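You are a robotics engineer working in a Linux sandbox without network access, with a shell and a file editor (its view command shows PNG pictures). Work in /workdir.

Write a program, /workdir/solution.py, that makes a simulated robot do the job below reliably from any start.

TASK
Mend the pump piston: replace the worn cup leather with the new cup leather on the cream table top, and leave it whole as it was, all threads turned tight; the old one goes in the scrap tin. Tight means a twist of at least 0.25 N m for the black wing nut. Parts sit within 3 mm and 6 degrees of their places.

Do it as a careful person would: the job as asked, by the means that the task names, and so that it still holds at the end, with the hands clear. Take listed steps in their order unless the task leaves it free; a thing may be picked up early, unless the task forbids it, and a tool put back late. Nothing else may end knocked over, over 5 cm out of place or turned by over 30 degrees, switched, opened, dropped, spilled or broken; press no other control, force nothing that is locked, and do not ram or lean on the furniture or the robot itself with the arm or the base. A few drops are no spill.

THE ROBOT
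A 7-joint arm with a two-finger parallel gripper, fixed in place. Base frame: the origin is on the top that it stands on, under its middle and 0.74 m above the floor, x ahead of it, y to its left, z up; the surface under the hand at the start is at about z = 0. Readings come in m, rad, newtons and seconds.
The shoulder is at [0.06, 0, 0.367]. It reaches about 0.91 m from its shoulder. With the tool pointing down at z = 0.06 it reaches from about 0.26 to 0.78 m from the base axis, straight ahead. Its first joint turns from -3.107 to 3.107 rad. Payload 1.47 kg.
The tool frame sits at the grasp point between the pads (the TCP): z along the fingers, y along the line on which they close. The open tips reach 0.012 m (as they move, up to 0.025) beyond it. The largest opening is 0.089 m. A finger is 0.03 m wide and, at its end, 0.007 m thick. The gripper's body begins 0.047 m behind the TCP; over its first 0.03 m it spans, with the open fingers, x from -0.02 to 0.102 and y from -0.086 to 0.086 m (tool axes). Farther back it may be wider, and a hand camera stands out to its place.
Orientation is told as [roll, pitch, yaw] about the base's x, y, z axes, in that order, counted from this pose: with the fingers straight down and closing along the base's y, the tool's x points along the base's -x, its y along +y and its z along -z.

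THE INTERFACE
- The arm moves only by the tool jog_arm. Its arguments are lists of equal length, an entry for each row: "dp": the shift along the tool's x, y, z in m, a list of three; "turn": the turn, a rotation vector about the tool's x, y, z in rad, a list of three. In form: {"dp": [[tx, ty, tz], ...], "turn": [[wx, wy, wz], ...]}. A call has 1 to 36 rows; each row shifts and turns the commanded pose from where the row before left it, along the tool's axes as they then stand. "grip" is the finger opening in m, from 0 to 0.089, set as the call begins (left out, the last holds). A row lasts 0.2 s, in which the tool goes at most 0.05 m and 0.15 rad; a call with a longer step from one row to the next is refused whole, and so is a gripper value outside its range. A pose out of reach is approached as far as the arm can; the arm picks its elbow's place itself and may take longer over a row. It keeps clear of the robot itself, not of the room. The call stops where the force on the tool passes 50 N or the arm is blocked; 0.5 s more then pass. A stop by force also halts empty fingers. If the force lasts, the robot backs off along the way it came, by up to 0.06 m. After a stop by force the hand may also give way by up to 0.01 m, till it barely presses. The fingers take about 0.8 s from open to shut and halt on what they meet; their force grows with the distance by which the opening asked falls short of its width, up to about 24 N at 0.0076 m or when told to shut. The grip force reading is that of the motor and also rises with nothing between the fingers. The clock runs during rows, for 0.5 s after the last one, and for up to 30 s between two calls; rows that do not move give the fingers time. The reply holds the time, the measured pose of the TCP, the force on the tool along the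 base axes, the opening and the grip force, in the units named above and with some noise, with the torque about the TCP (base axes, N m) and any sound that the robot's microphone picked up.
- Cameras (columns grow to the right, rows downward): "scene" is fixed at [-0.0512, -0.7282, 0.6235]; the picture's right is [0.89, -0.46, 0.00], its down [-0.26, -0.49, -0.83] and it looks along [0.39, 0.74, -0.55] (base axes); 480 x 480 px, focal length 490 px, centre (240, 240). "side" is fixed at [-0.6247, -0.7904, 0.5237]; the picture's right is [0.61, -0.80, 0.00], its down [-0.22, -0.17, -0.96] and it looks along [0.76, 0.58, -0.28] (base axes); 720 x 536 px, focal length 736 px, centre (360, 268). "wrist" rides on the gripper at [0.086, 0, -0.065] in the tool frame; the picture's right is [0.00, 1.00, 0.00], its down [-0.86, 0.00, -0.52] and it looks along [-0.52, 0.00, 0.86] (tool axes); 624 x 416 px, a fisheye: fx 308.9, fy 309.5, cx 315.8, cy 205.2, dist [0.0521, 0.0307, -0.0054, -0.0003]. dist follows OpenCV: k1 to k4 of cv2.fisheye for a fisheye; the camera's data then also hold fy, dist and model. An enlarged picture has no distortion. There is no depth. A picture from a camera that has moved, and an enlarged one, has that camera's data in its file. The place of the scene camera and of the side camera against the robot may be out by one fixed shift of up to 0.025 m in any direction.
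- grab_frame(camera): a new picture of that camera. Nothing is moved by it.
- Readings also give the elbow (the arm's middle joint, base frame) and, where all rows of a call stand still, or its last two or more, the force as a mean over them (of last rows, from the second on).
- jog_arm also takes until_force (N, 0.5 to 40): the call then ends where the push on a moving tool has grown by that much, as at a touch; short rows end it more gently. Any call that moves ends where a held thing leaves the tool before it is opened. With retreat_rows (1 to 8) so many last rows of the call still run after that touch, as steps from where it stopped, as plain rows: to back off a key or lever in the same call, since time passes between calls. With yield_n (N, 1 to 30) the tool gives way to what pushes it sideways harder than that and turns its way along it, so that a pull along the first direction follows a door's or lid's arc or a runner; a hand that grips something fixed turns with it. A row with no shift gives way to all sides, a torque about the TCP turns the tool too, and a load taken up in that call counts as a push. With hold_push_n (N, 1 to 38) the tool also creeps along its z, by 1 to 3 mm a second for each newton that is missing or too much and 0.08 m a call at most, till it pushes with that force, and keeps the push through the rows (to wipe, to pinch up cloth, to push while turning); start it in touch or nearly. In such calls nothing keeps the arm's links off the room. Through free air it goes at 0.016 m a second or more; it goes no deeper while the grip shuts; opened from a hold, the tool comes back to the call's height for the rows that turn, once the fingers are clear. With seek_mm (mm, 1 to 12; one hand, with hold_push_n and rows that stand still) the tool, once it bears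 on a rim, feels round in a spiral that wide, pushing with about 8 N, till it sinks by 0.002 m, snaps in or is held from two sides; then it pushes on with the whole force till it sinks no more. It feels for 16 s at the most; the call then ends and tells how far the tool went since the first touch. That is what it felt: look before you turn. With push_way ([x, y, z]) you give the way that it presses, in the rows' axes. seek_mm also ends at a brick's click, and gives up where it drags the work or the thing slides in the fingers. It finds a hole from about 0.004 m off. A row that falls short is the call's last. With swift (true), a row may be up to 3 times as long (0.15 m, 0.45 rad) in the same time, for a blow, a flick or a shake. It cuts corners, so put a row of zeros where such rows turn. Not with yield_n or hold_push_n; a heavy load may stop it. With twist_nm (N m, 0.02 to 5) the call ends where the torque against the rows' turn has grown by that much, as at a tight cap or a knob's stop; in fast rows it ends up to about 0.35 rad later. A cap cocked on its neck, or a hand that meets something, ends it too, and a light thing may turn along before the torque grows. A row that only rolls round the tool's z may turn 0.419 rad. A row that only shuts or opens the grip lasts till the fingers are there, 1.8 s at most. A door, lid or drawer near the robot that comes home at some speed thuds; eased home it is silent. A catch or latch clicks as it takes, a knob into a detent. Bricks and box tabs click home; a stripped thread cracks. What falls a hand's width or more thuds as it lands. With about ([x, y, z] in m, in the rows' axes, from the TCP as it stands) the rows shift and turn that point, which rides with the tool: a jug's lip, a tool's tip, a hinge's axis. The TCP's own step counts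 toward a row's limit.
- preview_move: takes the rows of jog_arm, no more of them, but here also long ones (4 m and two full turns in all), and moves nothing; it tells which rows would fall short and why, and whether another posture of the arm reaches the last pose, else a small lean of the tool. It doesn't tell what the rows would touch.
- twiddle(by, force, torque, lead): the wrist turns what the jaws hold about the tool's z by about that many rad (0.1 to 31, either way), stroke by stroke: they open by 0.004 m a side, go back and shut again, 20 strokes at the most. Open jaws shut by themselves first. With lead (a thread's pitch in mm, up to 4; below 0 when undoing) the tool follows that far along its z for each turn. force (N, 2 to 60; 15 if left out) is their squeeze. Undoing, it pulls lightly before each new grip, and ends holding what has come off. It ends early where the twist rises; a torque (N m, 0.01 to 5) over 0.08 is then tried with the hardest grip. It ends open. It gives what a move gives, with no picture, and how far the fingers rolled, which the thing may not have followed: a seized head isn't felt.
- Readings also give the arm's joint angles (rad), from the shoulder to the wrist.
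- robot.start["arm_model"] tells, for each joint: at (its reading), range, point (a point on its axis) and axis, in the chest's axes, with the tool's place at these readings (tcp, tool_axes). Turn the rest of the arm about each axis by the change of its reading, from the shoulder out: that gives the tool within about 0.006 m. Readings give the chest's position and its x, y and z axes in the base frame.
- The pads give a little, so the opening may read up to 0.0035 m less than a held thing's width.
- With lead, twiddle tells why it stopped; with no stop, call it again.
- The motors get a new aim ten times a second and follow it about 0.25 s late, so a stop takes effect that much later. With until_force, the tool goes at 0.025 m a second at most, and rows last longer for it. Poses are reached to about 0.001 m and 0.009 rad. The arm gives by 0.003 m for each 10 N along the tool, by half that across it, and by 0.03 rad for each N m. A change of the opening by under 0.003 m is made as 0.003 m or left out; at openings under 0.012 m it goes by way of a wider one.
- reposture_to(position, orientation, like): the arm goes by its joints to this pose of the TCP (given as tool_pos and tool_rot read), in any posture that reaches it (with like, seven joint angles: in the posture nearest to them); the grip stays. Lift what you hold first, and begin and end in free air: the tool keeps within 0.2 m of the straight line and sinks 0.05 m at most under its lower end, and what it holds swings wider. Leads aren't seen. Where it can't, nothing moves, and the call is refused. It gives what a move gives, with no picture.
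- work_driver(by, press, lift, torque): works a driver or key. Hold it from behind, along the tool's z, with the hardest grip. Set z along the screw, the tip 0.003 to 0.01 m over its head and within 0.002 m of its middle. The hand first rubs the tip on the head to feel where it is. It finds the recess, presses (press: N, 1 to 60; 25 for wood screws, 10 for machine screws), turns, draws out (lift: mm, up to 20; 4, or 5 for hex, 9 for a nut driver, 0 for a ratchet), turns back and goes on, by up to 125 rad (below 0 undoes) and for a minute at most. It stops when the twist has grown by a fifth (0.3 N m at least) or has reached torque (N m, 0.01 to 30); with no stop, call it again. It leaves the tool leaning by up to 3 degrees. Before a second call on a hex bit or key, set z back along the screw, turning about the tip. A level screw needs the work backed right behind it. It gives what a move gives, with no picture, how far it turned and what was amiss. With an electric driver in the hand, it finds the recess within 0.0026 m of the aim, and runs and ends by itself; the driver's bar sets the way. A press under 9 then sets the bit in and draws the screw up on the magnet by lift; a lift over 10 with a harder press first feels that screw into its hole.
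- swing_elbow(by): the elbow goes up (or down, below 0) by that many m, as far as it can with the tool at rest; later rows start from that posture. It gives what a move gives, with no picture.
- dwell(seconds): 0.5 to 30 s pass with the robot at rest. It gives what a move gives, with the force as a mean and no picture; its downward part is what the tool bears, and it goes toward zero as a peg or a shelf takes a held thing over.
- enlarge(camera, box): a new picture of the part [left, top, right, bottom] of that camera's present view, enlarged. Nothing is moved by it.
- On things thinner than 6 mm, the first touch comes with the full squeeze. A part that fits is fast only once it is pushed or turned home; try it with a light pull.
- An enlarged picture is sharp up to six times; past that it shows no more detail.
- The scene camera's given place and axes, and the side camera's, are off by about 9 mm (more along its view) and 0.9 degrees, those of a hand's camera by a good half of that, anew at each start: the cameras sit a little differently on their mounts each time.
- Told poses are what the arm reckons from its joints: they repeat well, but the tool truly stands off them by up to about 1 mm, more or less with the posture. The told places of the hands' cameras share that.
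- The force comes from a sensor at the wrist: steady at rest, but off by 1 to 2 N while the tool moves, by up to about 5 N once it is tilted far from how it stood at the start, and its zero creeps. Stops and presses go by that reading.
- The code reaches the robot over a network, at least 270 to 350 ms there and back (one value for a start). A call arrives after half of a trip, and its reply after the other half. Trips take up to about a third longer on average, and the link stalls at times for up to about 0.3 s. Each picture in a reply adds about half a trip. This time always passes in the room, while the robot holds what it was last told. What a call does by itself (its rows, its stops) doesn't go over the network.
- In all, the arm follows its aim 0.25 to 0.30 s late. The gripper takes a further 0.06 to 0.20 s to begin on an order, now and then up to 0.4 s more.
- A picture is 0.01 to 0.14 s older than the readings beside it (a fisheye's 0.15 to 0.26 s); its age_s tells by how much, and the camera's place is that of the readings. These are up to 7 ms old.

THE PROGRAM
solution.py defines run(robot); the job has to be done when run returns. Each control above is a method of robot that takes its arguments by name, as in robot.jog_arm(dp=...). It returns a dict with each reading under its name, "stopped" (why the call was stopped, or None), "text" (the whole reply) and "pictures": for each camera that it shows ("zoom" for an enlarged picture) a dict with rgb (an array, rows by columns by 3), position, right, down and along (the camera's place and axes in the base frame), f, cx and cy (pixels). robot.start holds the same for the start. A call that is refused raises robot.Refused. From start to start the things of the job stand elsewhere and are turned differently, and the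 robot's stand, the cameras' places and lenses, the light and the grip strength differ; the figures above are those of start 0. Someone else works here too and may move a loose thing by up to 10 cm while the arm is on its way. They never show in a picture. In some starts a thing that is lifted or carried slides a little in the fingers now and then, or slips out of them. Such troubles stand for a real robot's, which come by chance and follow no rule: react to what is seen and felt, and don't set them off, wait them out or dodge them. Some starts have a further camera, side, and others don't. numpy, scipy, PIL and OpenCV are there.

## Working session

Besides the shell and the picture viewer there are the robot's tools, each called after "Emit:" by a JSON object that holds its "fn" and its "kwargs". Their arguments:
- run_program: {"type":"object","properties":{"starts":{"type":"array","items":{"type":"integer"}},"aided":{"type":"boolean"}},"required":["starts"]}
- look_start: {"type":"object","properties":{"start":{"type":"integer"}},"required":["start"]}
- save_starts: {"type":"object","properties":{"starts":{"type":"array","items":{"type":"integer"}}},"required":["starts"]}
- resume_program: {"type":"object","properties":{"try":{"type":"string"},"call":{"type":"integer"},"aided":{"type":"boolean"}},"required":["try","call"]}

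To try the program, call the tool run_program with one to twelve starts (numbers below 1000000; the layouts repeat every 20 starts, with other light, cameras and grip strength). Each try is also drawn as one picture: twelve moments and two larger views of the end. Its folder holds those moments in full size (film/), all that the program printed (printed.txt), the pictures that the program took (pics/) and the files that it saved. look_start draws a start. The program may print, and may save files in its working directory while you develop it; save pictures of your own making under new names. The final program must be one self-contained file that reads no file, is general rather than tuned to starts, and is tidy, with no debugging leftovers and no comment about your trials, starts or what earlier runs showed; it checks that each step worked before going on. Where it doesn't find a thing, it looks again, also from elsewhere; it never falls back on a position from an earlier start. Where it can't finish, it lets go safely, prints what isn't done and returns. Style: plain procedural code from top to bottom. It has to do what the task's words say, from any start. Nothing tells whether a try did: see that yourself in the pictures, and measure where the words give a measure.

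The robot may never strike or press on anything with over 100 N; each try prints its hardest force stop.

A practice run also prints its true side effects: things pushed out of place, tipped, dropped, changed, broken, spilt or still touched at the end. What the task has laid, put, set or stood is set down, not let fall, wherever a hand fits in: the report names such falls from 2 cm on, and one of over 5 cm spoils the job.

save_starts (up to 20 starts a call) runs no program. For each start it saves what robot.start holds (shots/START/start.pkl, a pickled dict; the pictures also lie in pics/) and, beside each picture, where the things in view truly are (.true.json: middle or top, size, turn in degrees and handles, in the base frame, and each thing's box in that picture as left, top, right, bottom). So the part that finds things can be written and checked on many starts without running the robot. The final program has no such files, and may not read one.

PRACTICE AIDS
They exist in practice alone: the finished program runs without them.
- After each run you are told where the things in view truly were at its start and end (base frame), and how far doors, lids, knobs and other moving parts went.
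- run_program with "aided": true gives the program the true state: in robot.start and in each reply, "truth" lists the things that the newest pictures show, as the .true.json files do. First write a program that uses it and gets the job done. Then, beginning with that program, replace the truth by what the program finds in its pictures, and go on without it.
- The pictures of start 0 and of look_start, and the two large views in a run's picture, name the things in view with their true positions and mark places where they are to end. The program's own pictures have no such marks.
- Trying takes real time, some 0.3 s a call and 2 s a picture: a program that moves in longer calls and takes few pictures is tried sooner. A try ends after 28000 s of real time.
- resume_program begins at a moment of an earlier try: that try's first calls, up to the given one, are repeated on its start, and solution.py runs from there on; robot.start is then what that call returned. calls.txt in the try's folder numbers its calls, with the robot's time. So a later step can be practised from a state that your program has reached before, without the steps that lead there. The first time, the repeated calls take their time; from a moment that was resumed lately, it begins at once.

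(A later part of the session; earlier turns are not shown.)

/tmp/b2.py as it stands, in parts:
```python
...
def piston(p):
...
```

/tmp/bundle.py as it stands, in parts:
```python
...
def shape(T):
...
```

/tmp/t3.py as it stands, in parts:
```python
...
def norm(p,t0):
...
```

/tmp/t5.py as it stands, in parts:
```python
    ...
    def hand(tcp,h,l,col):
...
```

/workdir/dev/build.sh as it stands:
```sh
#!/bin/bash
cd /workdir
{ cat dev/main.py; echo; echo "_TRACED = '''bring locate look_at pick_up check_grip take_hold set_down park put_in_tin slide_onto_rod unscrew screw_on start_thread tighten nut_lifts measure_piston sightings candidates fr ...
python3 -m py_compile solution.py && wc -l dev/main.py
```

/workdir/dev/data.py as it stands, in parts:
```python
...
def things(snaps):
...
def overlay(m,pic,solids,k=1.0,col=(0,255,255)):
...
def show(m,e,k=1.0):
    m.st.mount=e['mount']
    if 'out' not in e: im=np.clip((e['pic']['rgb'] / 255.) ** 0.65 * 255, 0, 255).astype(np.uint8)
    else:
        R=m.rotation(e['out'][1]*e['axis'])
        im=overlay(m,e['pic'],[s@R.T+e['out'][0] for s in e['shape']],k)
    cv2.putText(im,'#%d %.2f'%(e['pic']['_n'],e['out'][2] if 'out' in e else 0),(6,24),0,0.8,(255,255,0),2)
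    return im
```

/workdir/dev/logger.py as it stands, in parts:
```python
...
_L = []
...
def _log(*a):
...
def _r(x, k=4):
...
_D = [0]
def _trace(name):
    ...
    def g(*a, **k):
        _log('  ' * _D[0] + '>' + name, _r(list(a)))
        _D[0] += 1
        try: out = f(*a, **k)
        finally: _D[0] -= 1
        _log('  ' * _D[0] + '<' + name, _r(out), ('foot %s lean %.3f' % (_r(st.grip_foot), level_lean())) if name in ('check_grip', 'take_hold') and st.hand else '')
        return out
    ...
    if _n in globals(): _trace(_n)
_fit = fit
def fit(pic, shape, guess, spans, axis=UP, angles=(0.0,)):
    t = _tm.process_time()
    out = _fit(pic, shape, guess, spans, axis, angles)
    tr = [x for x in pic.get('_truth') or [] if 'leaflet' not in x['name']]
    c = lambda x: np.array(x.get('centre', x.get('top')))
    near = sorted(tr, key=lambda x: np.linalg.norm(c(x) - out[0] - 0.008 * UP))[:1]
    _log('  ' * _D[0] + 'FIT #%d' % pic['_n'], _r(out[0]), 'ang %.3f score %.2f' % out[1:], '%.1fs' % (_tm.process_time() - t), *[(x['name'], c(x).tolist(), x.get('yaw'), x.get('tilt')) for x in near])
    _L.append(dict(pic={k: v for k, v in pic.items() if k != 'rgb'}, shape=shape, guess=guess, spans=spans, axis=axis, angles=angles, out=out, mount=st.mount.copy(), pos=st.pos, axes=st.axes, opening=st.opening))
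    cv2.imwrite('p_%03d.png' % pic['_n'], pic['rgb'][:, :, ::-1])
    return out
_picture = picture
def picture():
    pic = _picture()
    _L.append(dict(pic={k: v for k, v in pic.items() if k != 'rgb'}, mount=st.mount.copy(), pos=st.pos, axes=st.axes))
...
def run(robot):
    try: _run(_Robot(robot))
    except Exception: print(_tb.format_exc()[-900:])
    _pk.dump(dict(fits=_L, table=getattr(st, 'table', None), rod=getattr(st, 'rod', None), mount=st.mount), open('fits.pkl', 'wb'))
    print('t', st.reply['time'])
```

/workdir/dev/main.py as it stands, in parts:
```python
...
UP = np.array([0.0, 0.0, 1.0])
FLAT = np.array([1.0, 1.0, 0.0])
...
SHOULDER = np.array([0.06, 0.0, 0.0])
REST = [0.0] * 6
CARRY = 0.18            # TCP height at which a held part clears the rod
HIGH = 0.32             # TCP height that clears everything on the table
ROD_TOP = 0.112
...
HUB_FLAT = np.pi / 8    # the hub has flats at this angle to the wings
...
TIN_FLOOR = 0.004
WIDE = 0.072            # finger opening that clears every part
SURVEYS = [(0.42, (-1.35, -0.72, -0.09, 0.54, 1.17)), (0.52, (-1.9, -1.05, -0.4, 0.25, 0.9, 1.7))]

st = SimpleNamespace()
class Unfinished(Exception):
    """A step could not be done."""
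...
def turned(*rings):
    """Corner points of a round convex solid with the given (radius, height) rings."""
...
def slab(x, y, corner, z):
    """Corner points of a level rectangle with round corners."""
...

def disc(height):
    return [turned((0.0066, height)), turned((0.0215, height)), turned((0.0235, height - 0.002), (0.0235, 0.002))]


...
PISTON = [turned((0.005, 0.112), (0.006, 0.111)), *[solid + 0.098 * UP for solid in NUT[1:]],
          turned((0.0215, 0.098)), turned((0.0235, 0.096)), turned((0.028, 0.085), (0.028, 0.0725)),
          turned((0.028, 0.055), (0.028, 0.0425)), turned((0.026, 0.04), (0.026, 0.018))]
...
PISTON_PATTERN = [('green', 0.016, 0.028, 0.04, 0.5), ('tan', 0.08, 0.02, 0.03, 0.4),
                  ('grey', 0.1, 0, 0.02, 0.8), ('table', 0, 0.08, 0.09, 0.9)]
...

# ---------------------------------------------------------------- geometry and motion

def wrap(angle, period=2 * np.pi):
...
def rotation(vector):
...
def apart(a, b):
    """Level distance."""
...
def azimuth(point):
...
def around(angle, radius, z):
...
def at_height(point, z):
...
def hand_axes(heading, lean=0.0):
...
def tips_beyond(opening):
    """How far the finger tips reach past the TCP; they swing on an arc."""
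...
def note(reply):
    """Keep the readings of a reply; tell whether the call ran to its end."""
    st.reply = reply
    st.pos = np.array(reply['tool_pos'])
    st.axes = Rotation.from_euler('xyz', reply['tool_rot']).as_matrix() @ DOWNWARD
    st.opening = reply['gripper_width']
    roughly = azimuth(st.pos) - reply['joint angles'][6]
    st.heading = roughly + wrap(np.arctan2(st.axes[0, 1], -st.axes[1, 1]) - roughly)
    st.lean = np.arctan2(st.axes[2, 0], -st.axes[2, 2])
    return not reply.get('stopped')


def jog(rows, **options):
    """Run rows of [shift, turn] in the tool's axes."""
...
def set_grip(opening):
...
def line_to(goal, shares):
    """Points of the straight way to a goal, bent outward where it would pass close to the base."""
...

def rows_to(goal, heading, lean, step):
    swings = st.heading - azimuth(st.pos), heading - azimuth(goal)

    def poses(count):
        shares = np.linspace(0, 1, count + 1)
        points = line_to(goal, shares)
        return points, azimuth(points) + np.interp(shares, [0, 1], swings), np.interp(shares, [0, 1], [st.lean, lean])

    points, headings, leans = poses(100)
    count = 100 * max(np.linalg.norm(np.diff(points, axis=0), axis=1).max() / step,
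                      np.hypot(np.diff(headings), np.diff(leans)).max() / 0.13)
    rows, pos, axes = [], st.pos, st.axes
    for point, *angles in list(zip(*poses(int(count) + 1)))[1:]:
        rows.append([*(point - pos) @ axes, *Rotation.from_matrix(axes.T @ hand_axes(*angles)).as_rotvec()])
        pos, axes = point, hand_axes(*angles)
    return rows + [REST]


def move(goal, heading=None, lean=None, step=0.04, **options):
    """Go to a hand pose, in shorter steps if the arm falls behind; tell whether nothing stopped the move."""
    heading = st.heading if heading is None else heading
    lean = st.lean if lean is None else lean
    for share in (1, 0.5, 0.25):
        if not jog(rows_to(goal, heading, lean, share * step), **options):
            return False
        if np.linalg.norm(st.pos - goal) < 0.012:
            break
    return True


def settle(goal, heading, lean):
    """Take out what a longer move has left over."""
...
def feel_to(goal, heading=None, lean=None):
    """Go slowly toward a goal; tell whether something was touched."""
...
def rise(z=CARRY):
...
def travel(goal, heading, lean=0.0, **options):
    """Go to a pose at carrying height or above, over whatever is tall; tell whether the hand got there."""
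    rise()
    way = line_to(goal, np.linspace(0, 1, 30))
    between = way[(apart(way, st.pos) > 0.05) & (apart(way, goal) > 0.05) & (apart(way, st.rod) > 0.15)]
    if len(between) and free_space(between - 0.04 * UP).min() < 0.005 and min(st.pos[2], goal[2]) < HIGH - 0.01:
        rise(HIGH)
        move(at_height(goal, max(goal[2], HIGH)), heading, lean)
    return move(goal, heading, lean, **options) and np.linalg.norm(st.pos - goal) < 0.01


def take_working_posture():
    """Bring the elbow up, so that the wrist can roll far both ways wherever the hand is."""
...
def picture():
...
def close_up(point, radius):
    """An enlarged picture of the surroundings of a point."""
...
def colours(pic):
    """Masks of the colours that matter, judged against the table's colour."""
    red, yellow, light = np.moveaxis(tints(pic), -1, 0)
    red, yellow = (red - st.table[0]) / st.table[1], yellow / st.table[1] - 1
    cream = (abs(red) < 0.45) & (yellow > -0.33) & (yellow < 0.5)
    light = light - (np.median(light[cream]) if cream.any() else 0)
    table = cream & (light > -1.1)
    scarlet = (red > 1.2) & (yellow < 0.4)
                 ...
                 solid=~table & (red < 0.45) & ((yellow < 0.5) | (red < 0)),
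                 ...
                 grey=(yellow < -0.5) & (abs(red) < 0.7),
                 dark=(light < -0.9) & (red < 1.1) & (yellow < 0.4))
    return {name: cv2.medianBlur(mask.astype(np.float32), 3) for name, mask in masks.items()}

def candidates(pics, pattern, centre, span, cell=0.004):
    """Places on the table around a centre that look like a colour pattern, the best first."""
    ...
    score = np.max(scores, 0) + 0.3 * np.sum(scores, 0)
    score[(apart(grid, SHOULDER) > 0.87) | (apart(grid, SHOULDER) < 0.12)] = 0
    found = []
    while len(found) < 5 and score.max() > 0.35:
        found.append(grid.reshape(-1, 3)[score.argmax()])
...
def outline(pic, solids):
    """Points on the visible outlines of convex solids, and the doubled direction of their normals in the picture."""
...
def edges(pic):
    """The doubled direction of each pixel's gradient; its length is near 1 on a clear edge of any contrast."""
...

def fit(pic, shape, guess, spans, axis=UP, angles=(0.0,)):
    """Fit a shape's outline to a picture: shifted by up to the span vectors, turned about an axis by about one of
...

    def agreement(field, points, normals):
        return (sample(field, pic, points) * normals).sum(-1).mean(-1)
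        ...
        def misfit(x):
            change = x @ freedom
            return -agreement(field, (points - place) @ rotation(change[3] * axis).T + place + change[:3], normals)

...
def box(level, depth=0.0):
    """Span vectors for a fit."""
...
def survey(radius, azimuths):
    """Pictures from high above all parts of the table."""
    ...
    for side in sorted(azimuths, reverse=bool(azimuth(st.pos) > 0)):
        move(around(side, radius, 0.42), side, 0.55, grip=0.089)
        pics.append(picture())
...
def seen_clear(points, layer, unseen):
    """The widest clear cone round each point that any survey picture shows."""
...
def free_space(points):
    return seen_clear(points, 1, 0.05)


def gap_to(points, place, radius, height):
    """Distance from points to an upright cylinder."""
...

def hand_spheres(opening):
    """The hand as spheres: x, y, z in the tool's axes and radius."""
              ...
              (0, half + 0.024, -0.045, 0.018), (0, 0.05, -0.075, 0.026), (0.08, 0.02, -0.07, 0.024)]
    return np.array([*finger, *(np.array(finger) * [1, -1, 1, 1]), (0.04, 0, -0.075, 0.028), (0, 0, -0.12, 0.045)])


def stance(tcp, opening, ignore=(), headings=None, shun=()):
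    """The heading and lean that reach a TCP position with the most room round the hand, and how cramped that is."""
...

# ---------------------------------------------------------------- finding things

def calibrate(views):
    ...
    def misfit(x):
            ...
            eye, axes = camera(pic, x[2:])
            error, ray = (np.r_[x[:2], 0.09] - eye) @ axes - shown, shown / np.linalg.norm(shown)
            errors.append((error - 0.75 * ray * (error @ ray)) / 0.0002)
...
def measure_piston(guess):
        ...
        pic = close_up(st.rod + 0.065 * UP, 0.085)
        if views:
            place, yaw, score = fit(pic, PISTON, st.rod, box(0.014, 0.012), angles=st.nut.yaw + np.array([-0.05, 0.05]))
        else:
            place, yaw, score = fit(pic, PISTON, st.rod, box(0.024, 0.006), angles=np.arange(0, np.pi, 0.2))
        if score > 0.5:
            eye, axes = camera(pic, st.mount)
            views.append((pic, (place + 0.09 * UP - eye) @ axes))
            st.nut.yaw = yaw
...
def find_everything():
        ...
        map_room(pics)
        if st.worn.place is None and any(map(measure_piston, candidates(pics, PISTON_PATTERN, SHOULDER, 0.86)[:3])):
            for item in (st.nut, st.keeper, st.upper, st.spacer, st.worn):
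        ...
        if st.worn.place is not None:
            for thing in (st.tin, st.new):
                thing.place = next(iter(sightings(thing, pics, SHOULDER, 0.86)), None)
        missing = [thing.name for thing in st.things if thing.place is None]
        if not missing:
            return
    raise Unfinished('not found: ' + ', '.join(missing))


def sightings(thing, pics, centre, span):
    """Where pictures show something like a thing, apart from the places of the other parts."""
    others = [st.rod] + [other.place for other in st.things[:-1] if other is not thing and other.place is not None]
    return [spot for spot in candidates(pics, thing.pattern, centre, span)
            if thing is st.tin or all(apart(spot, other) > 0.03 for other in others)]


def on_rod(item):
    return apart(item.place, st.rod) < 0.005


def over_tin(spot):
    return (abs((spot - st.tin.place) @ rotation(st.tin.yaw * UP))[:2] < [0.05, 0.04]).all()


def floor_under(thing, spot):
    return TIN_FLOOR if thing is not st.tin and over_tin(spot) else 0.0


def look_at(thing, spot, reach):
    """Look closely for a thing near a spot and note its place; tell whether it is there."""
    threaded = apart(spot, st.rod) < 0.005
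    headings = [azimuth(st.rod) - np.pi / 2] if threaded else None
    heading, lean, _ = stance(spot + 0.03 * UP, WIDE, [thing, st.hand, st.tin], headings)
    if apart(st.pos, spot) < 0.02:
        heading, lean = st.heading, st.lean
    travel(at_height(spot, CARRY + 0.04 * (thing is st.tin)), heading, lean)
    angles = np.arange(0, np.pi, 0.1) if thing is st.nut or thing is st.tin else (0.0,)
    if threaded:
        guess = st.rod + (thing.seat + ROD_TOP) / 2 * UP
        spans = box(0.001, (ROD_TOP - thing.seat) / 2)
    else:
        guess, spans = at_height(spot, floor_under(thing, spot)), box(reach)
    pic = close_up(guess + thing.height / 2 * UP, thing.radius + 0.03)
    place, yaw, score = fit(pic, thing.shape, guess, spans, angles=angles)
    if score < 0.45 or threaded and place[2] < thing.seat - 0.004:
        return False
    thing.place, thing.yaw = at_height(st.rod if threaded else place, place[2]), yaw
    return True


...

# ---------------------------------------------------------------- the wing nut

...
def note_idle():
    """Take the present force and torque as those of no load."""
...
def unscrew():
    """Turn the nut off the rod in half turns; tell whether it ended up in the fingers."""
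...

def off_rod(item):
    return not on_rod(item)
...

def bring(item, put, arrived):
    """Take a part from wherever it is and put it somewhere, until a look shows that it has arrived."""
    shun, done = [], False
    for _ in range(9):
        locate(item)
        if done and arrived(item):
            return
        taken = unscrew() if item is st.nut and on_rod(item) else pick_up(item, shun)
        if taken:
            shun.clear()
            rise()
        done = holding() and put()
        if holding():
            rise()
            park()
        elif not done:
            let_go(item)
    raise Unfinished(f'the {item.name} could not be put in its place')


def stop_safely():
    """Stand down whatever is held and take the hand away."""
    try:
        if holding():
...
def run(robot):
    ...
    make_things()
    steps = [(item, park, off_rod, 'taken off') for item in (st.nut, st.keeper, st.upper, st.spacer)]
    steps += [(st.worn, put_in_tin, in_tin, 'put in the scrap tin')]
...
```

View /tmp/a.png

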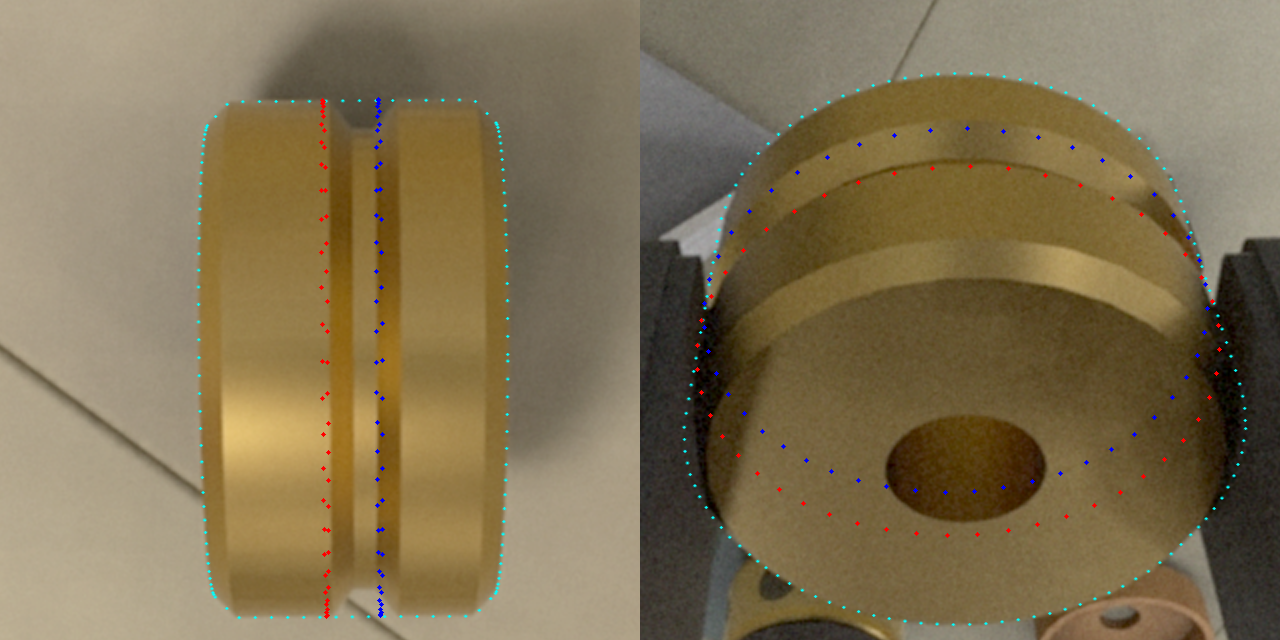

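```bash
cd /workdir; cp dev/main.py dev/main_v2.py
python3 - <<'E'
s=open('dev/main.py').read()
def rep(a,b):
    global s
    assert s.count(a)==1,(s.count(a),a)
    s=s.replace(a,b)
def between(a,b,new):
    global s
    i=s.index(a); j=s.index(b,i); s=s[:i]+new+s[j:]

rep("WIDE = 0.072            # finger opening that clears every part\n","WIDE = 0.072            # finger opening that clears every part\nLEAN_RANGE = -0.45, 1.0  # leans at which the hand clears the table\n")
between("def disc(height)","# ---------------------------------------------------------------- geometry and motion",'''def solid_thing(name, height, radius, from_above, from_below=(), pattern=()):
    """A thing's shape is a list of convex solids, the nearer ones first: one list for each end it is seen from.
    Its place is its foot, under its middle; it lies turned by yaw from a resting pose."""
    views = [[solid - height / 2 * UP for solid in solids] for solids in (from_above, from_below or from_above)]
    return SimpleNamespace(name=name, height=height, radius=radius, views=views, pattern=pattern,
                           place=None, yaw=0.0, rest=np.eye(3))


def part(name, shape, colour, width, held, tips, seat, rests):
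    """A loose part: its width free and in the grip, the finger tips' height over its foot, its seat on the rod,
    and the (tilt, roll) poses in which it can lie. A pattern is a list of rings: colour, height, inner and outer
    radius, share of the ring in that colour."""
    height = max(solid[:, 2].max() for solid in shape[0])
    pattern = [(colour, 0.8 * height, 0.0, max(width / 2, 0.014), 0.6), ('ground', 0, 0.038, 0.046, 1)]
    item = solid_thing(name, height, 0.028, *shape, pattern)
    vars(item).update(width=width, held=held, tips=tips, seat=seat, rests=rests, fallen=False)
    return item


def disc_shape(height, groove=None):
    """A chamfered disc with a bore, and perhaps a groove between two heights."""
    def face(z):
        return [turned((0.0066, z)), turned((0.0215, z))]

    if groove is None:
        body = [turned((0.0215, 0), (0.0235, 0.002), (0.0235, height - 0.002), (0.0215, height))]
        return face(height) + body, face(0) + body
    low, high = turned((0.0235, groove[0])), turned((0.0235, groove[1]))
    lower = turned((0.0215, 0), (0.0235, 0.002), (0.0235, groove[0]))
    upper = turned((0.0235, groove[1]), (0.0235, height - 0.002), (0.0215, height))
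    return face(height) + [upper, low, lower], face(0) + [lower, high, upper]


def make_things():
    wing = np.array([(x, y, z) for y in (-0.003, 0.003)
                     for x, z in [(0.011, 0.002), (0.027, 0.0063), (0.028, 0.0165), (0.023, 0.019), (0.011, 0.012)]])
    wings, hub = [wing, wing * [-1, 1, 1]], turned((0.0115, 0.012), (0.0115, 0))
    nut = [turned((0.0063, 0.012)), *wings, hub], [turned((0.0063, 0)), hub, *wings]
    wall = turned((0.028, 0.015), (0.028, 0.002), (0.0255, 0))
    cup = [turned((0.0065, 0.004)), turned((0.0255, 0.015)), wall], [turned((0.0065, 0)), turned((0.0255, 0)), wall]
    side, over = (np.pi / 2, 0), (np.pi, 0)
    st.nut = part('wing nut', nut, 'black', 0.022, 0.0212, 0.0028, 0.098,
                  [(np.pi / 2, 0.3), (np.pi / 2, -0.3), (2.45, 0), over])
    st.keeper = part('iron keeper', disc_shape(0.024), 'grey', 0.046, 0.0458, 0.0135, 0.074, [side])
    st.upper = part('upper leather', cup, 'tan', 0.056, 0.051, 0.006, 0.070, [side, over])
    st.spacer = part('brass spacer', disc_shape(0.026, (0.009, 0.015)), 'brass', 0.046, 0.0458, 0.0135, 0.044,
                     [side, over])
    st.worn = part('worn leather', cup, 'dark', 0.056, 0.051, 0.007, 0.040, [side, over])
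    st.new = part('new leather', cup, 'tan', 0.056, 0.051, 0.007, 0.040, [side, over])
    st.parts = [st.nut, st.keeper, st.upper, st.spacer, st.worn, st.new]
    st.tin = solid_thing('scrap tin', 0.035, 0.08, [slab(0.062, 0.052, 0.009, 0.035), slab(0.065, 0.055, 0.012, 0.035)],
                         pattern=[('red', 0.02, 0, 0.064, 0.95), ('table', 0, 0.095, 0.105, 1)])
    stack = [turned((0.005, 0.112), (0.006, 0.111)), *[solid + st.nut.seat * UP for solid in (*wings, hub)],
             turned((0.0215, 0.098)), turned((0.0235, 0.096)), turned((0.028, 0.085), (0.028, 0.0725)),
             turned((0.028, 0.055), (0.028, 0.0425)), turned((0.026, 0.04), (0.026, 0.018))]
    st.piston = solid_thing('piston', 0.18, 0.028, stack,
                            pattern=[('green', 0.016, 0.028, 0.04, 0.5), ('tan', 0.08, 0.02, 0.03, 0.4),
                                     ('grey', 0.1, 0, 0.02, 0.8), ('table', 0, 0.08, 0.09, 0.9)])


def half_height(thing, axes):
    """How far a thing's middle is above its lowest point when it lies along these axes."""
    return -min((solid @ axes[2]).min() for solid in thing.views[0])


def tilt(item):
    return np.arccos(np.clip(item.rest[2, 2], -1, 1))


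''')
rep("""    st.opening = reply['gripper_width']
""","""    st.opening = reply['gripper_width']
""")
rep("""        if np.linalg.norm(st.pos - goal) < 0.012:
            break
    return True
""","""        if np.linalg.norm(st.pos - goal) < 0.012:
            break
        lift_elbow()
    return True
""")
rep('''def rows_to(goal''','''def lift_elbow():
    """Bring the elbow back up if it has wandered to one side."""
    side = azimuth(st.pos)
    if abs((st.reply['elbow'] - SHOULDER) @ [-np.sin(side), np.cos(side), 0]) > 0.12:
        note(st.robot.swing_elbow(by=0.3))


def rows_to(goal''')
rep("""    rise()
    way = line_to(""","""    rise()
    lift_elbow()
    way = line_to(""")
rep("""    return move(goal, heading, lean, **options) and np.linalg.norm(st.pos - goal) < 0.01
""","""    move(goal, heading, lean, **options)
    lift_elbow()
    return np.linalg.norm(st.pos - goal) < 0.012
""")
rep("""                 dark=(light""","""                 black=(yellow < -0.5) & (abs(red) < 0.7) & (light < -0.3),
                 dark=(light""")
rep("score[(apart(grid, SHOULDER) > 0.87) | (apart(grid, SHOULDER) < 0.12)] = 0","score[(apart(grid, SHOULDER) > 0.85) | (apart(grid, SHOULDER) < 0.16) | (abs(azimuth(grid)) > 2.3)] = 0")
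rep("while len(found) < 5 and","while len(found) < 8 and")
between("def fit(pic","    def agreement(",'''def fit(pic, thing, axes, guess, spans, pivot=UP, angles=(0.0,)):
    """Fit a thing's outline to a picture: its middle shifted from the guess by up to the span vectors, its axes
    turned about the pivot by about one of the angles. Gives the middle, the angle and the share of the outline
    that lies on edges."""
    if 'edges' not in pic:
        pic['edges'] = edges(pic)
    sharp = pic['edges']
    soft = cv2.GaussianBlur(sharp, (0, 0), 0.0007 * pic['f'] / np.linalg.norm(guess - pic['position']))

    def placed(place, angle):
        lying = rotation(angle * pivot) @ axes
        solids = thing.views[int((pic['position'] - place) @ lying[:, 2] < 0)]
        return outline(pic, [solid @ lying.T + place for solid in solids])

''')
rep("rotation(change[3] * axis).T","rotation(change[3] * pivot).T")
rep("return seen_clear(points, 1, 0.05)","return seen_clear(points, 1, 0.08)")

between("def gap_to(","def hand_spheres",'''def gap_from(side, over):
    """Distance from a solid, given how far points are beside it and over it."""
    return np.hypot(np.maximum(side, 0), np.maximum(over, 0)) + np.minimum(np.maximum(side, over), 0)


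def gap_to(points, place, radius, height):
    """Distance from points to an upright cylinder."""
    return gap_from(apart(points, place) - radius, points[..., 2] - place[2] - height)


def outside_tin(points):
    """Level distance from the tin's wall; below zero inside it."""
    return (abs((points - st.tin.place) @ rotation(st.tin.yaw * UP))[..., :2] - [0.062, 0.052]).max(-1)


''')
rep("(0.04, 0, -0.075, 0.028), (0, 0, -0.12, 0.045)])","(0.04, 0, -0.075, 0.028),\n                     (0, 0, -0.12, 0.045), (0, 0, -0.2, 0.055)])")
between("def stance(","# ---------------------------------------------------------------- finding things",'''def stance(tcp, opening, item, headings=None, wish=lambda heading, lean: abs(lean), leans=LEANS):
    """The heading and lean that reach a TCP position at an item with room round the hand and go least against a
    wish; and how poor even that choice is."""
    side = azimuth(tcp)
    swings = np.arange(-2.4, 2.41, 0.15) if headings is None else wrap(np.array(headings) - side)
    choices = np.array([(side + swing, lean) for swing in swings for lean in leans])
    axes = np.array([hand_axes(*choice) for choice in choices])
    spheres = hand_spheres(opening)
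    centres = tcp + spheres[:, :3] @ axes.transpose(0, 2, 1)
    gaps = [free_space(centres), gap_to(centres, SHOULDER, 0.12, 0.1), gap_to(centres, SHOULDER, 0.08, 0.5),
            gap_to(centres, st.rod, 0.012, ROD_TOP), gap_to(centres, st.rod, 0.036, 0.04),
            gap_from(abs(outside_tin(centres)) - 0.003, centres[..., 2] - st.tin.height)]
    gaps += [gap_to(centres, other.place, other.radius, other.height)
             for other in st.parts if other is not item and other is not st.hand]
    cramp = (np.maximum(1 - (np.min(gaps, 0) - spheres[:, 3]) / 0.025, 0) ** 2).sum(1)
    wrists = tcp - 0.247 * axes[:, :, 2]
    stretch = np.hypot(apart(wrists, SHOULDER) - 0.076, wrists[:, 2] - 0.367)
    strain = np.maximum(stretch - 0.632, 0) + 0.3 * np.maximum(0.225 - apart(wrists, SHOULDER), 0)
    swing = abs(choices[:, 0] - side)
    cost = cramp + 2000 * strain + 8 * wish(*choices.T) + 0.1 * swing + 100 * (swing > np.where(choices[:, 1] > 0.5, 1.6, 2.6))
    return *choices[cost.argmin()], cost.min()


def landing(spot):
    """The stance for setting the held part down on a spot, as upright as the hand allows."""
    level = np.clip(level_lean(), *LEAN_RANGE)
    leans = np.unique(np.clip(level + np.array(LEANS), *LEAN_RANGE))
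    return stance(spot + 0.03 * UP, WIDE, None, wish=lambda heading, lean: 4 * abs(lean - level), leans=leans)


def free_spot():
    """A spot of bare table near the piston where the hand can set its part down and take it up again."""
    spots = np.array([around(a, r, 0) for a in np.arange(-1.7, 1.5, 0.05) for r in np.arange(0.29, 0.6, 0.02)])
    taken = [(thing.place, thing.radius + 0.01) for thing in (st.tin, *st.parts) if thing is not st.hand]
    taken += [(st.rod, 0.06)] + [(spot, 0.05) for spot in st.bad_spots]
    room = np.min([seen_clear(spots, 2, 0.0)] + [apart(spots, place) - radius for place, radius in taken], 0)
    worth = np.minimum(room, 0.13 if tilt(st.hand) > 1 else 0.09) - 0.1 * apart(spots, st.rod)
    return min(spots[np.argsort(-worth)[:16]], key=lambda spot: round(landing(spot)[2]))


''')
rep("LEAN_RANGE = -0.45, 1.0  # leans at which the hand clears the table\n","LEANS = (-0.45, -0.3, -0.15, 0.0, 0.15, 0.3, 0.45)\nLEAN_RANGE = (-0.45, 1.0)   # the hand clears the table between these\n")
between("        if views:\n            place, yaw, score = fit(pic, PISTON","        if score > 0.5:",'''        spans = box(0.014, 0.012) if views else box(0.024, 0.006)
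        angles = st.nut.yaw + np.array([-0.05, 0.05]) if views else np.arange(0, np.pi, 0.2)
        middle, yaw, score = fit(pic, st.piston, np.eye(3), st.rod + st.piston.height / 2 * UP, spans, UP, angles)
''')
rep("views.append((pic, (place + 0.09 * UP - eye) @ axes))","views.append((pic, (middle - eye) @ axes))")
rep("(np.r_[x[:2], 0.09] - eye)","(np.r_[x[:2], st.piston.height / 2] - eye)")
rep("candidates(pics, PISTON_PATTERN, SHOULDER, 0.86)[:3]","candidates(pics, st.piston.pattern, SHOULDER, 0.86)[:3]")
rep("""            for thing in (st.tin, st.new):
                thing.place = next(iter(sightings(thing, pics, SHOULDER, 0.86)), None)
        missing = [thing.name for thing in st.things if thing.place is None]
        if not missing:
            return
""","""            for thing in (st.tin, st.new):
                thing.place = next(iter(sightings(thing, pics, SHOULDER, 0.86)), None)
        missing = [thing.name for thing in (st.tin, *st.parts) if thing.place is None]
        if not missing:
            return locate(st.tin)
""")
between("def sightings(","# ---------------------------------------------------------------- the wing nut",'''def sightings(thing, pics, centre, span):
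    """Where pictures show something like a thing, apart from the other parts and the fixed things."""
    spots = candidates(pics, thing.pattern, centre, span)
    if thing is st.tin or not spots:
        return spots
    others = [st.rod] + [other.place for other in st.parts if other is not thing and other.place is not None]
    return [spot for spot, room in zip(spots, free_space(np.array(spots) + 0.01 * UP))
            if all(apart(spot, other) > 0.025 for other in others) and (room > 0.003 or over_tin(spot))]


def on_rod(item):
    return apart(item.place, st.rod) < 0.005


def over_tin(spot):
    return st.tin.place is not None and outside_tin(spot) < -0.005


def fit_lying(pic, thing, spot, rests):
    """The best fit of a thing that lies near a spot in one of the (tilt, roll) poses: score, place, yaw, pose."""
    floor = at_height(spot, TIN_FLOOR if thing is not st.tin and over_tin(spot) else 0)
    fits = []
    for angles in rests:
        rest = Rotation.from_euler('XZ', angles).as_matrix()
        level = abs(rest[2, 2]) > 0.999
        yaws = np.arange(0, np.pi if level else 2 * np.pi, 0.11)
        yaws = yaws[:1] if level and thing is not st.nut and thing is not st.tin else yaws
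        lift = (thing.height / 2 if level else half_height(thing, rest)) * UP
        middle, yaw, score = fit(pic, thing, rest, floor + lift, box(0.016), UP, yaws)
        fits.append((score, middle - lift, yaw, rest))
    return max(fits, key=lambda one: one[0])


def look_at(thing, spot):
    """Look closely for a thing near a spot and note how it lies; tell whether it is there."""
    if apart(spot, st.rod) < 0.005:
        return look_on_rod(thing)
    heading, lean, _ = stance(spot + 0.05 * UP, WIDE, thing)
    if apart(st.pos, spot) < 0.02 and abs(st.lean - lean) < 0.1:
        heading, lean = st.heading, st.lean
    ray = hand_axes(heading, lean)[:, 2]
    travel(spot * FLAT + ray / ray[2] * (CARRY + 0.04 * (thing is st.tin)), heading, lean)
    pic = close_up(at_height(spot, 0.015), thing.radius + 0.03)
    best = fit_lying(pic, thing, spot, [(0, 0)])
    if thing is not st.tin and (thing.fallen or best[0] < 0.45):
        best = max(best, fit_lying(pic, thing, spot, thing.rests), key=lambda one: one[0])
    if thing is not st.tin and thing.fallen and best[0] < 0.5:
        best = fit_lying(pic, thing, spot, [(angle, 0) for angle in np.arange(0.15, 3.1, 0.15)])
    if best[0] < 0.45:
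        return False
    thing.place, thing.yaw, thing.rest = best[1:]
    return True


def look_on_rod(item):
    """Look for a part on the rod and note its height; tell whether it is there."""
    travel(at_height(st.rod, CARRY), st.heading if apart(st.pos, st.rod) < 0.02 else azimuth(st.rod) - np.pi / 2)
    guess = st.rod + (item.seat + ROD_TOP + item.height) / 2 * UP
    middle, yaw, score = fit(close_up(guess, 0.058), item, np.eye(3), guess, box(0.001, (ROD_TOP - item.seat) / 2),
                             UP, np.arange(0, np.pi, 0.1) if item is st.nut else (0.0,))
    if score < 0.45 or middle[2] - item.height / 2 < item.seat - 0.004:
        return False
    item.place, item.yaw, item.rest = at_height(st.rod, middle[2] - item.height / 2), yaw, np.eye(3)
    return True


def locate(thing):
    """Find a thing anew: where it last was, then round about there, then on the rod and on the whole table."""
    last, tried = thing.place, []

    def among(spots):
        for spot in sorted(spots[:4], key=lambda spot: apart(spot, last)):
            if sum(apart(spot, other) < 0.012 for other in tried) < 2:
                tried.append(spot)
                if look_at(thing, spot):
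                    return True
        return False

    if look_at(thing, last):
        return
    side = azimuth(last)
    travel(around(side, np.clip(apart(last, SHOULDER), 0.35, 0.6), HIGH), side, 0.3)
    if among(sightings(thing, [picture()], last, 0.25)) or thing is not st.tin and look_on_rod(thing):
        return
    for radius, azimuths in SURVEYS:
        if among(sightings(thing, survey(radius, azimuths), SHOULDER, 0.86)):
            return
    raise Unfinished(f'the {thing.name} was not found')


# ---------------------------------------------------------------- taking and setting down

def holding():
    """Tell whether the part is still between the fingers; if not, note where it left them."""
    item = st.hand
    if item is not None and st.opening < st.grip_width - 0.008:
        item.place, item.fallen, st.hand = at_height(st.pos, 0), True, None
        set_grip(WIDE)
    return st.hand is not None


def span(item):
    """The width at which a part is gripped, free and squeezed: a tumbled nut is taken by its wing tips."""
    return (0.056, 0.054) if item is st.nut and tilt(item) > 0.1 else (item.width, item.held)


def take_hold(item):
    """Note how a part sits in the fingers that have shut on it; tell whether they did."""
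    if abs(st.opening - span(item)[1]) > 0.004:
        return False
    axes = rotation(item.yaw * UP) @ item.rest
    st.hand, st.grip_width, item.fallen = item, st.opening, tilt(item) > 0.1
    st.grip_middle = (item.place + half_height(item, axes) * UP - st.pos) @ st.axes
    st.grip_axes = st.axes.T @ axes
    return True


def let_go(item):
    st.hand = None
    set_grip(span(item)[0] + 0.016)
    rise()


def tips_depth(opening, lean):
    """How far the fingers' lowest corner is under the TCP."""
    return tips_beyond(opening) * np.cos(lean) + 0.015 * abs(np.sin(lean))


def grip_pose(item, heading, lean):
    """The TCP position at which the pads' ends take a part."""
    axes, width = hand_axes(heading, lean), span(item)[1]
    if tilt(item) < 0.1:
        pads = item.place + (item.tips + 0.004 + 0.008 * abs(np.sin(lean))) * UP
        return pads - (tips_beyond(width) - 0.004) * axes[:, 2]
    # A tumbled part is taken near the pads' corner that is lowest when the part is lowest.
    lift = half_height(item, item.rest)
    tcp = item.place + lift * UP - axes @ [0.006 if lift < 0.016 else -0.006, 0, tips_beyond(width) - 0.008]
    return at_height(tcp, max(tcp[2], item.place[2] + 0.0015 + tips_depth(width, lean)))


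def grip_stance(item, opening, shun):
    """How to take a part from the table: if it has tumbled, so that leaning the hand will right it."""
    headings = item.yaw - HUB_FLAT + np.array([0, np.pi]) if item is st.nut else None
    if tilt(item) > 0.1 and (item is st.nut or tilt(item) < 3.1):
        headings = item.yaw + np.array([-0.5, 0.5]) * np.pi

    def wish(heading, lean):
        shunned = sum(0.6 * (abs(wrap(heading - other, np.pi)) < 0.4) for other in shun)
        forward = (tilt(item) > 3.1) | (np.sin(item.yaw - heading) > 0)
        turn = np.where(forward, LEAN_RANGE[1] - lean, lean - LEAN_RANGE[0])
        return shunned + abs(lean) + 4 * np.maximum(tilt(item) - 0.3 - turn, 0)

    return stance(grip_pose(item, 0, 0), opening, item, headings, wish)[:2]


def pick_up(item, shun):
    opening = span(item)[0] + 0.016
    heading, lean = (azimuth(st.rod) - np.pi / 2, 0.0) if on_rod(item) else grip_stance(item, opening, shun)
    shun.append(heading)
    goal = grip_pose(item, heading, lean)
    if not travel(at_height(goal, CARRY), heading, lean, grip=opening):
        return False
    move(at_height(goal, min(goal[2] + 0.035, CARRY)), heading, lean)
    feel_to(goal, heading, lean)
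    if np.linalg.norm(st.pos - goal) > 0.003:
        return False
    settle(goal, heading, lean)
    set_grip(0.0)
    return take_hold(item)


def check_grip():
    """See how the part now sits in the fingers; tell whether it was made out."""
    item, across = st.hand, st.axes[:, 1]
    pinch = np.eye(3) - np.outer(across, across) * max(1 - st.opening / item.width, 0)
    middle = st.pos + st.axes @ st.grip_middle
    middle, pitch, score = fit(close_up(middle, 0.052), item, pinch @ st.axes @ st.grip_axes, middle,
                               st.axes.T * [[0.014], [0.001], [0.012]], across, np.arange(-0.6, 0.61, 0.1))
    if score < 0.3:
        return False
    st.grip_middle, st.grip_axes = (middle - st.pos) @ st.axes, rotation([0, pitch, 0]) @ st.grip_axes
    return True


def level_lean():
    """The lean at which the held part is upright; one that is upside down is turned by leaning forward."""
    return wrap(np.arctan2(st.grip_axes[0, 2], -st.grip_axes[2, 2]) - 1) + 1


def foot_offset(axes):
    """From the TCP to the held part's foot, with the hand along these axes."""
    return axes @ st.grip_middle - half_height(st.hand, axes @ st.grip_axes) * UP


def foot_height():
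    return st.pos[2] + foot_offset(st.axes)[2]


def set_down(spot):
    """Carry the held part to a spot and lower it till it touches; tell whether it was set down there."""
    item = st.hand
    heading, lean, _ = landing(spot)
    goal = spot - foot_offset(hand_axes(heading, lean))
    goal[2] = max(goal[2], spot[2] + tips_depth(st.opening, lean))
    travel(at_height(goal, CARRY), heading, lean)
    if holding():
        move(goal + 0.045 * UP, heading, lean)
    touched = holding() and feel_to(goal - 0.012 * UP, heading, lean)
    if not holding():
        return False
    if not touched or st.pos[2] > goal[2] + 0.011:
        st.bad_spots.append(spot)
        rise()
        return False
    item.place = spot
    let_go(item)
    return True


def park():
    """Stand the held part on a free spot of the table."""
    for _ in range(4):
        if set_down(free_spot()):
            return True
        if not holding():
            return False
    raise Unfinished(f'there was no free spot for the {st.hand.name}')


def put_in_tin():
    """Set the held part down in the tin, if the tin is still where it was."""
    return look_at(st.tin, st.tin.place) and holding() and set_down(at_height(st.tin.place, TIN_FLOOR))


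def slide_onto_rod(seat, heading):
    """Thread the held part on the rod, down to a seat; tell whether it got there."""
    item = st.hand
    travel(at_height(st.rod, CARRY), heading)
    if not holding() or not check_grip():
        return False
    lean, usual = level_lean(), tips_beyond(item.held) + item.tips - item.height / 2
    if abs(lean) > 0.2 or abs(st.grip_middle[0]) > 0.008 or abs(st.grip_middle[2] - usual) > 0.005:
        return False
    over = st.rod + (ROD_TOP + 0.005) * UP - foot_offset(hand_axes(heading, lean))
    move(over, heading, lean)
    settle(over, heading, lean)
    note_idle()
    for _ in range(3):
        feel_to(st.pos + (seat - 0.004 - foot_height()) * UP)
        if not holding() or foot_height() < seat + (0.0015 if item is st.nut else 0.0025):
            break
        jog([REST] * 3, hold_push_n=7, seek_mm=4, push_way=(-st.axes[2]).tolist())
    if not holding():
        return False
    item.place = at_height(st.rod, foot_height())
    return item.place[2] < seat + (0.0027 if item is st.nut else 0.008)


''')
rep("""        move(around(side, radius, 0.42), side, 0.55, grip=0.089)""","""        travel(around(side, radius, 0.42), side, 0.55, grip=0.089)""")
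rep("""    rise(HIGH)
    pics = []
    for side in sorted(azimuths, reverse=bool(azimuth(st.pos) > 0)):
        travel(around(side, radius, 0.42), side, 0.55, grip=0.089)
""","""    rise(HIGH)
    lift_elbow()
    pics = []
    for side in sorted(azimuths, reverse=bool(azimuth(st.pos) > 0)):
        move(around(side, radius, 0.42), side, 0.55, grip=0.089)
""")
between("def bring(","def stop_safely",'''def bring(item, put, arrived):
    """Take a part from wherever it is and put it somewhere, until a look shows that it has arrived."""
    shun, done = [], False
    for _ in range(14):
        if put is put_in_tin:
            locate(st.tin)
        locate(item)
        if done and arrived(item):
            return
        taken = unscrew() if item is st.nut and on_rod(item) else pick_up(item, shun)
        if taken:
            shun.clear()
            rise()
        done = holding() and not item.fallen and put()
        if holding():
            rise()
            park()
        elif st.pos[2] < CARRY - 0.005:
            let_go(item)
    raise Unfinished(f'the {item.name} could not be put in its place')


''')
between("def off_rod(","def bring(",'''def parked(item):
    return not on_rod(item) and tilt(item) < 0.1


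def in_tin(item):
    return over_tin(item.place)


''')
rep("park, off_rod,","park, parked,")
open('dev/main.py','w').write(s)

l=open('dev/logger.py').read()
a=l.index('_fit = fit'); b=l.index('_picture = picture')
l=l[:a]+'''_fit = fit
def _keep(pic): return {k: v for k, v in pic.items() if k not in ('rgb', 'edges')}
def fit(pic, thing, axes, guess, spans, pivot=UP, angles=(0.0,)):
    t = _tm.process_time()
    out = _fit(pic, thing, axes, guess, spans, pivot, angles)
    tr = [x for x in pic.get('_truth') or [] if 'leaflet' not in x['name']]
    c = lambda x: np.array(x.get('centre', x.get('top')))
    near = sorted(tr, key=lambda x: np.linalg.norm(c(x) - out[0]))[:1]
    tl = np.arccos(np.clip(axes[2, 2], -1, 1))
    if out[2] > 0.35 or tl < 0.05: _log('  ' * _D[0] + 'FIT #%d' % pic['_n'], _r(out[0]), 'tilt %.2f ang %.3f score %.2f' % (tl, *out[1:]), *[(x['name'], c(x).tolist(), x.get('yaw'), x.get('tilt')) for x in near])
    _L.append(dict(pic=_keep(pic), name=thing.name, lying=axes, guess=guess, spans=spans, axis=pivot, angles=angles, out=out, mount=st.mount.copy(), pos=st.pos, axes=st.axes, opening=st.opening))
    if not pic.get('_saved'): cv2.imwrite('p_%03d.png' % pic['_n'], pic['rgb'][:, :, ::-1]); pic['_saved'] = 1
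    return out
'''+l[b:]
l=l.replace("_r(st.grip_foot)","_r(st.grip_middle)")
l=l.replace("    _pk.dump(dict(fits=_L","    _pk.dump(dict(fits=_L")
open('dev/logger.py','w').write(l)
d=open('dev/data.py').read()
d=d.replace("""        R=m.rotation(e['out'][1]*e['axis'])
        im=overlay(m,e['pic'],[s@R.T+e['out'][0] for s in e['shape']],k)""","""        R=m.rotation(e['out'][1]*e['axis'])
        if 'shape' not in e:
            if not hasattr(m.st,'parts'): m.make_things()
            R=R@e['lying']; t=[t for t in m.st.parts+[m.st.tin,m.st.piston] if t.name==e['name']][0]
            e=dict(e,shape=t.views[int((e['pic']['position']-e['out'][0])@R[:,2]<0)])
        im=overlay(m,e['pic'],[s@R.T+e['out'][0] for s in e['shape']],k)""")
d+='''
def best(folder):
    """the best fit (or plain picture) for each picture number"""
    B={}
    for e in fits(folder)['fits']:
        n=e['pic']['_n']
        if n not in B or 'out' in e and e['out'][2]>B[n]['out'][2]: B[n]=e
    return B
'''
open('dev/data.py','w').write(d)
E
sed -i 's/look_at pick_up/look_at look_on_rod grip_stance pick_up/' dev/build.sh; dev/build.sh; python3 -m pyflakes dev/main.py 2>/dev/null; grep -n "st.things\|grip_foot\|foot_now\|foot_pose\|\.shape\b" dev/main.py
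cat > /tmp/t11.py <<'E'
import sys,glob,time; sys.path.insert(0,'/workdir/dev')
from data import *; import main as m
np.set_printoptions(suppress=True,precision=2,linewidth=200)
m.make_things(); st=m.st; st.tin.place=None
# spacer upright vs flipped, on all table pictures
D=[]
for r in sorted(glob.glob('runs/013_*')):
    for e in fits(r)['fits']:
        if 'out' in e and len(e['angles'])==1 and len(e['shape'])==3 and abs(e['shape'][0][0,2]-.026)<1e-4 and e['out'][2]>.5 and e['out'][0][2]<.01:
            st.mount=e['mount']; D.append([m.fit_lying(e['pic'],st.spacer,e['out'][0],[a])[0] for a in ((0,0),(np.pi,0))])
D=np.array(D); print(len(D),D.mean(0),np.sort(D[:,0]-D[:,1]))
ims=[]
for r,n,item in (('013_start109',210,st.spacer),('013_start110',137,st.upper),('013_start104',128,st.keeper),('013_start112',295,st.nut)):
    e=[e for e in fits('runs/'+r)['fits'] if e['pic']['_n']==n][0]; st.mount=e['mount']; t=time.time()
    print(item.name,[(a,round(m.fit_lying(e['pic'],item,e['guess'],[a])[0],2)) for a in [(0,0)]+item.rests],time.time()-t)
    t=time.time(); print('   leaning',np.array([m.fit_lying(e['pic'],item,e['guess'],[(a,0)])[0] for a in np.arange(.15,3.1,.15)]),time.time()-t)
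E
python3 /tmp/t11.py
```

```text
1053 dev/main.py
300:    values = cv2.remap(image, pixels.reshape(-1, pixels.shape[-2], 2), None, cv2.INTER_LINEAR)
301:    return values.reshape(pixels.shape[:-1] + image.shape[2:])
314:    size = np.array(lens['rgb'].shape[1::-1])
21 [0.9  0.86] [0.02 0.02 0.03 0.03 0.03 0.03 0.03 0.03 0.03 0.04 0.04 0.04 0.04 0.04 0.04 0.04 0.05 0.05 0.05 0.06 0.06]
brass spacer [((0, 0), np.float64(0.15)), ((1.5707963267948966, 0), np.float64(0.6)), ((3.141592653589793, 0), np.float64(0.13))] 0.3384866714477539
   leaning [0.16 0.14 0.2  0.19 0.18 0.19 0.26 0.28 0.22 0.48 0.47 0.25 0.31 0.23 0.2  0.17 0.19 0.18 0.18 0.16] 5.5747764110565186
upper leather [((0, 0), np.float64(0.38)), ((1.5707963267948966, 0), np.float64(0.14)), ((3.141592653589793, 0), np.float64(0.6))] 0.23765182495117188
   leaning [0.41 0.43 0.42 0.49 0.45 0.41 0.34 0.3  0.25 0.17 0.19 0.23 0.32 0.39 0.45 0.37 0.4  0.39 0.47 0.49] 3.5055441856384277
iron keeper [((0, 0), np.float64(0.83)), ((1.5707963267948966, 0), np.float64(0.21))] 0.1896679401397705
   leaning [0.45 0.42 0.42 0.46 0.44 0.38 0.27 0.21 0.25 0.19 0.21 0.24 0.22 0.27 0.38 0.43 0.43 0.43 0.44 0.49] 3.3387436866760254
wing nut [((0, 0), np.float64(0.79)), ((1.5707963267948966, 0.3), np.float64(0.27)), ((1.5707963267948966, -0.3), np.float64(0.26)), ((2.45, 0), np.float64(0.31)), ((3.141592653589793, 0), np.float64(0.58))] 0.5910365581512451
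   leaning [0.43 0.42 0.36 0.31 0.29 0.29 0.29 0.28 0.3  0.29 0.29 0.31 0.27 0.3  0.28 0.31 0.32 0.36 0.42 0.42] 2.67248797416687
```

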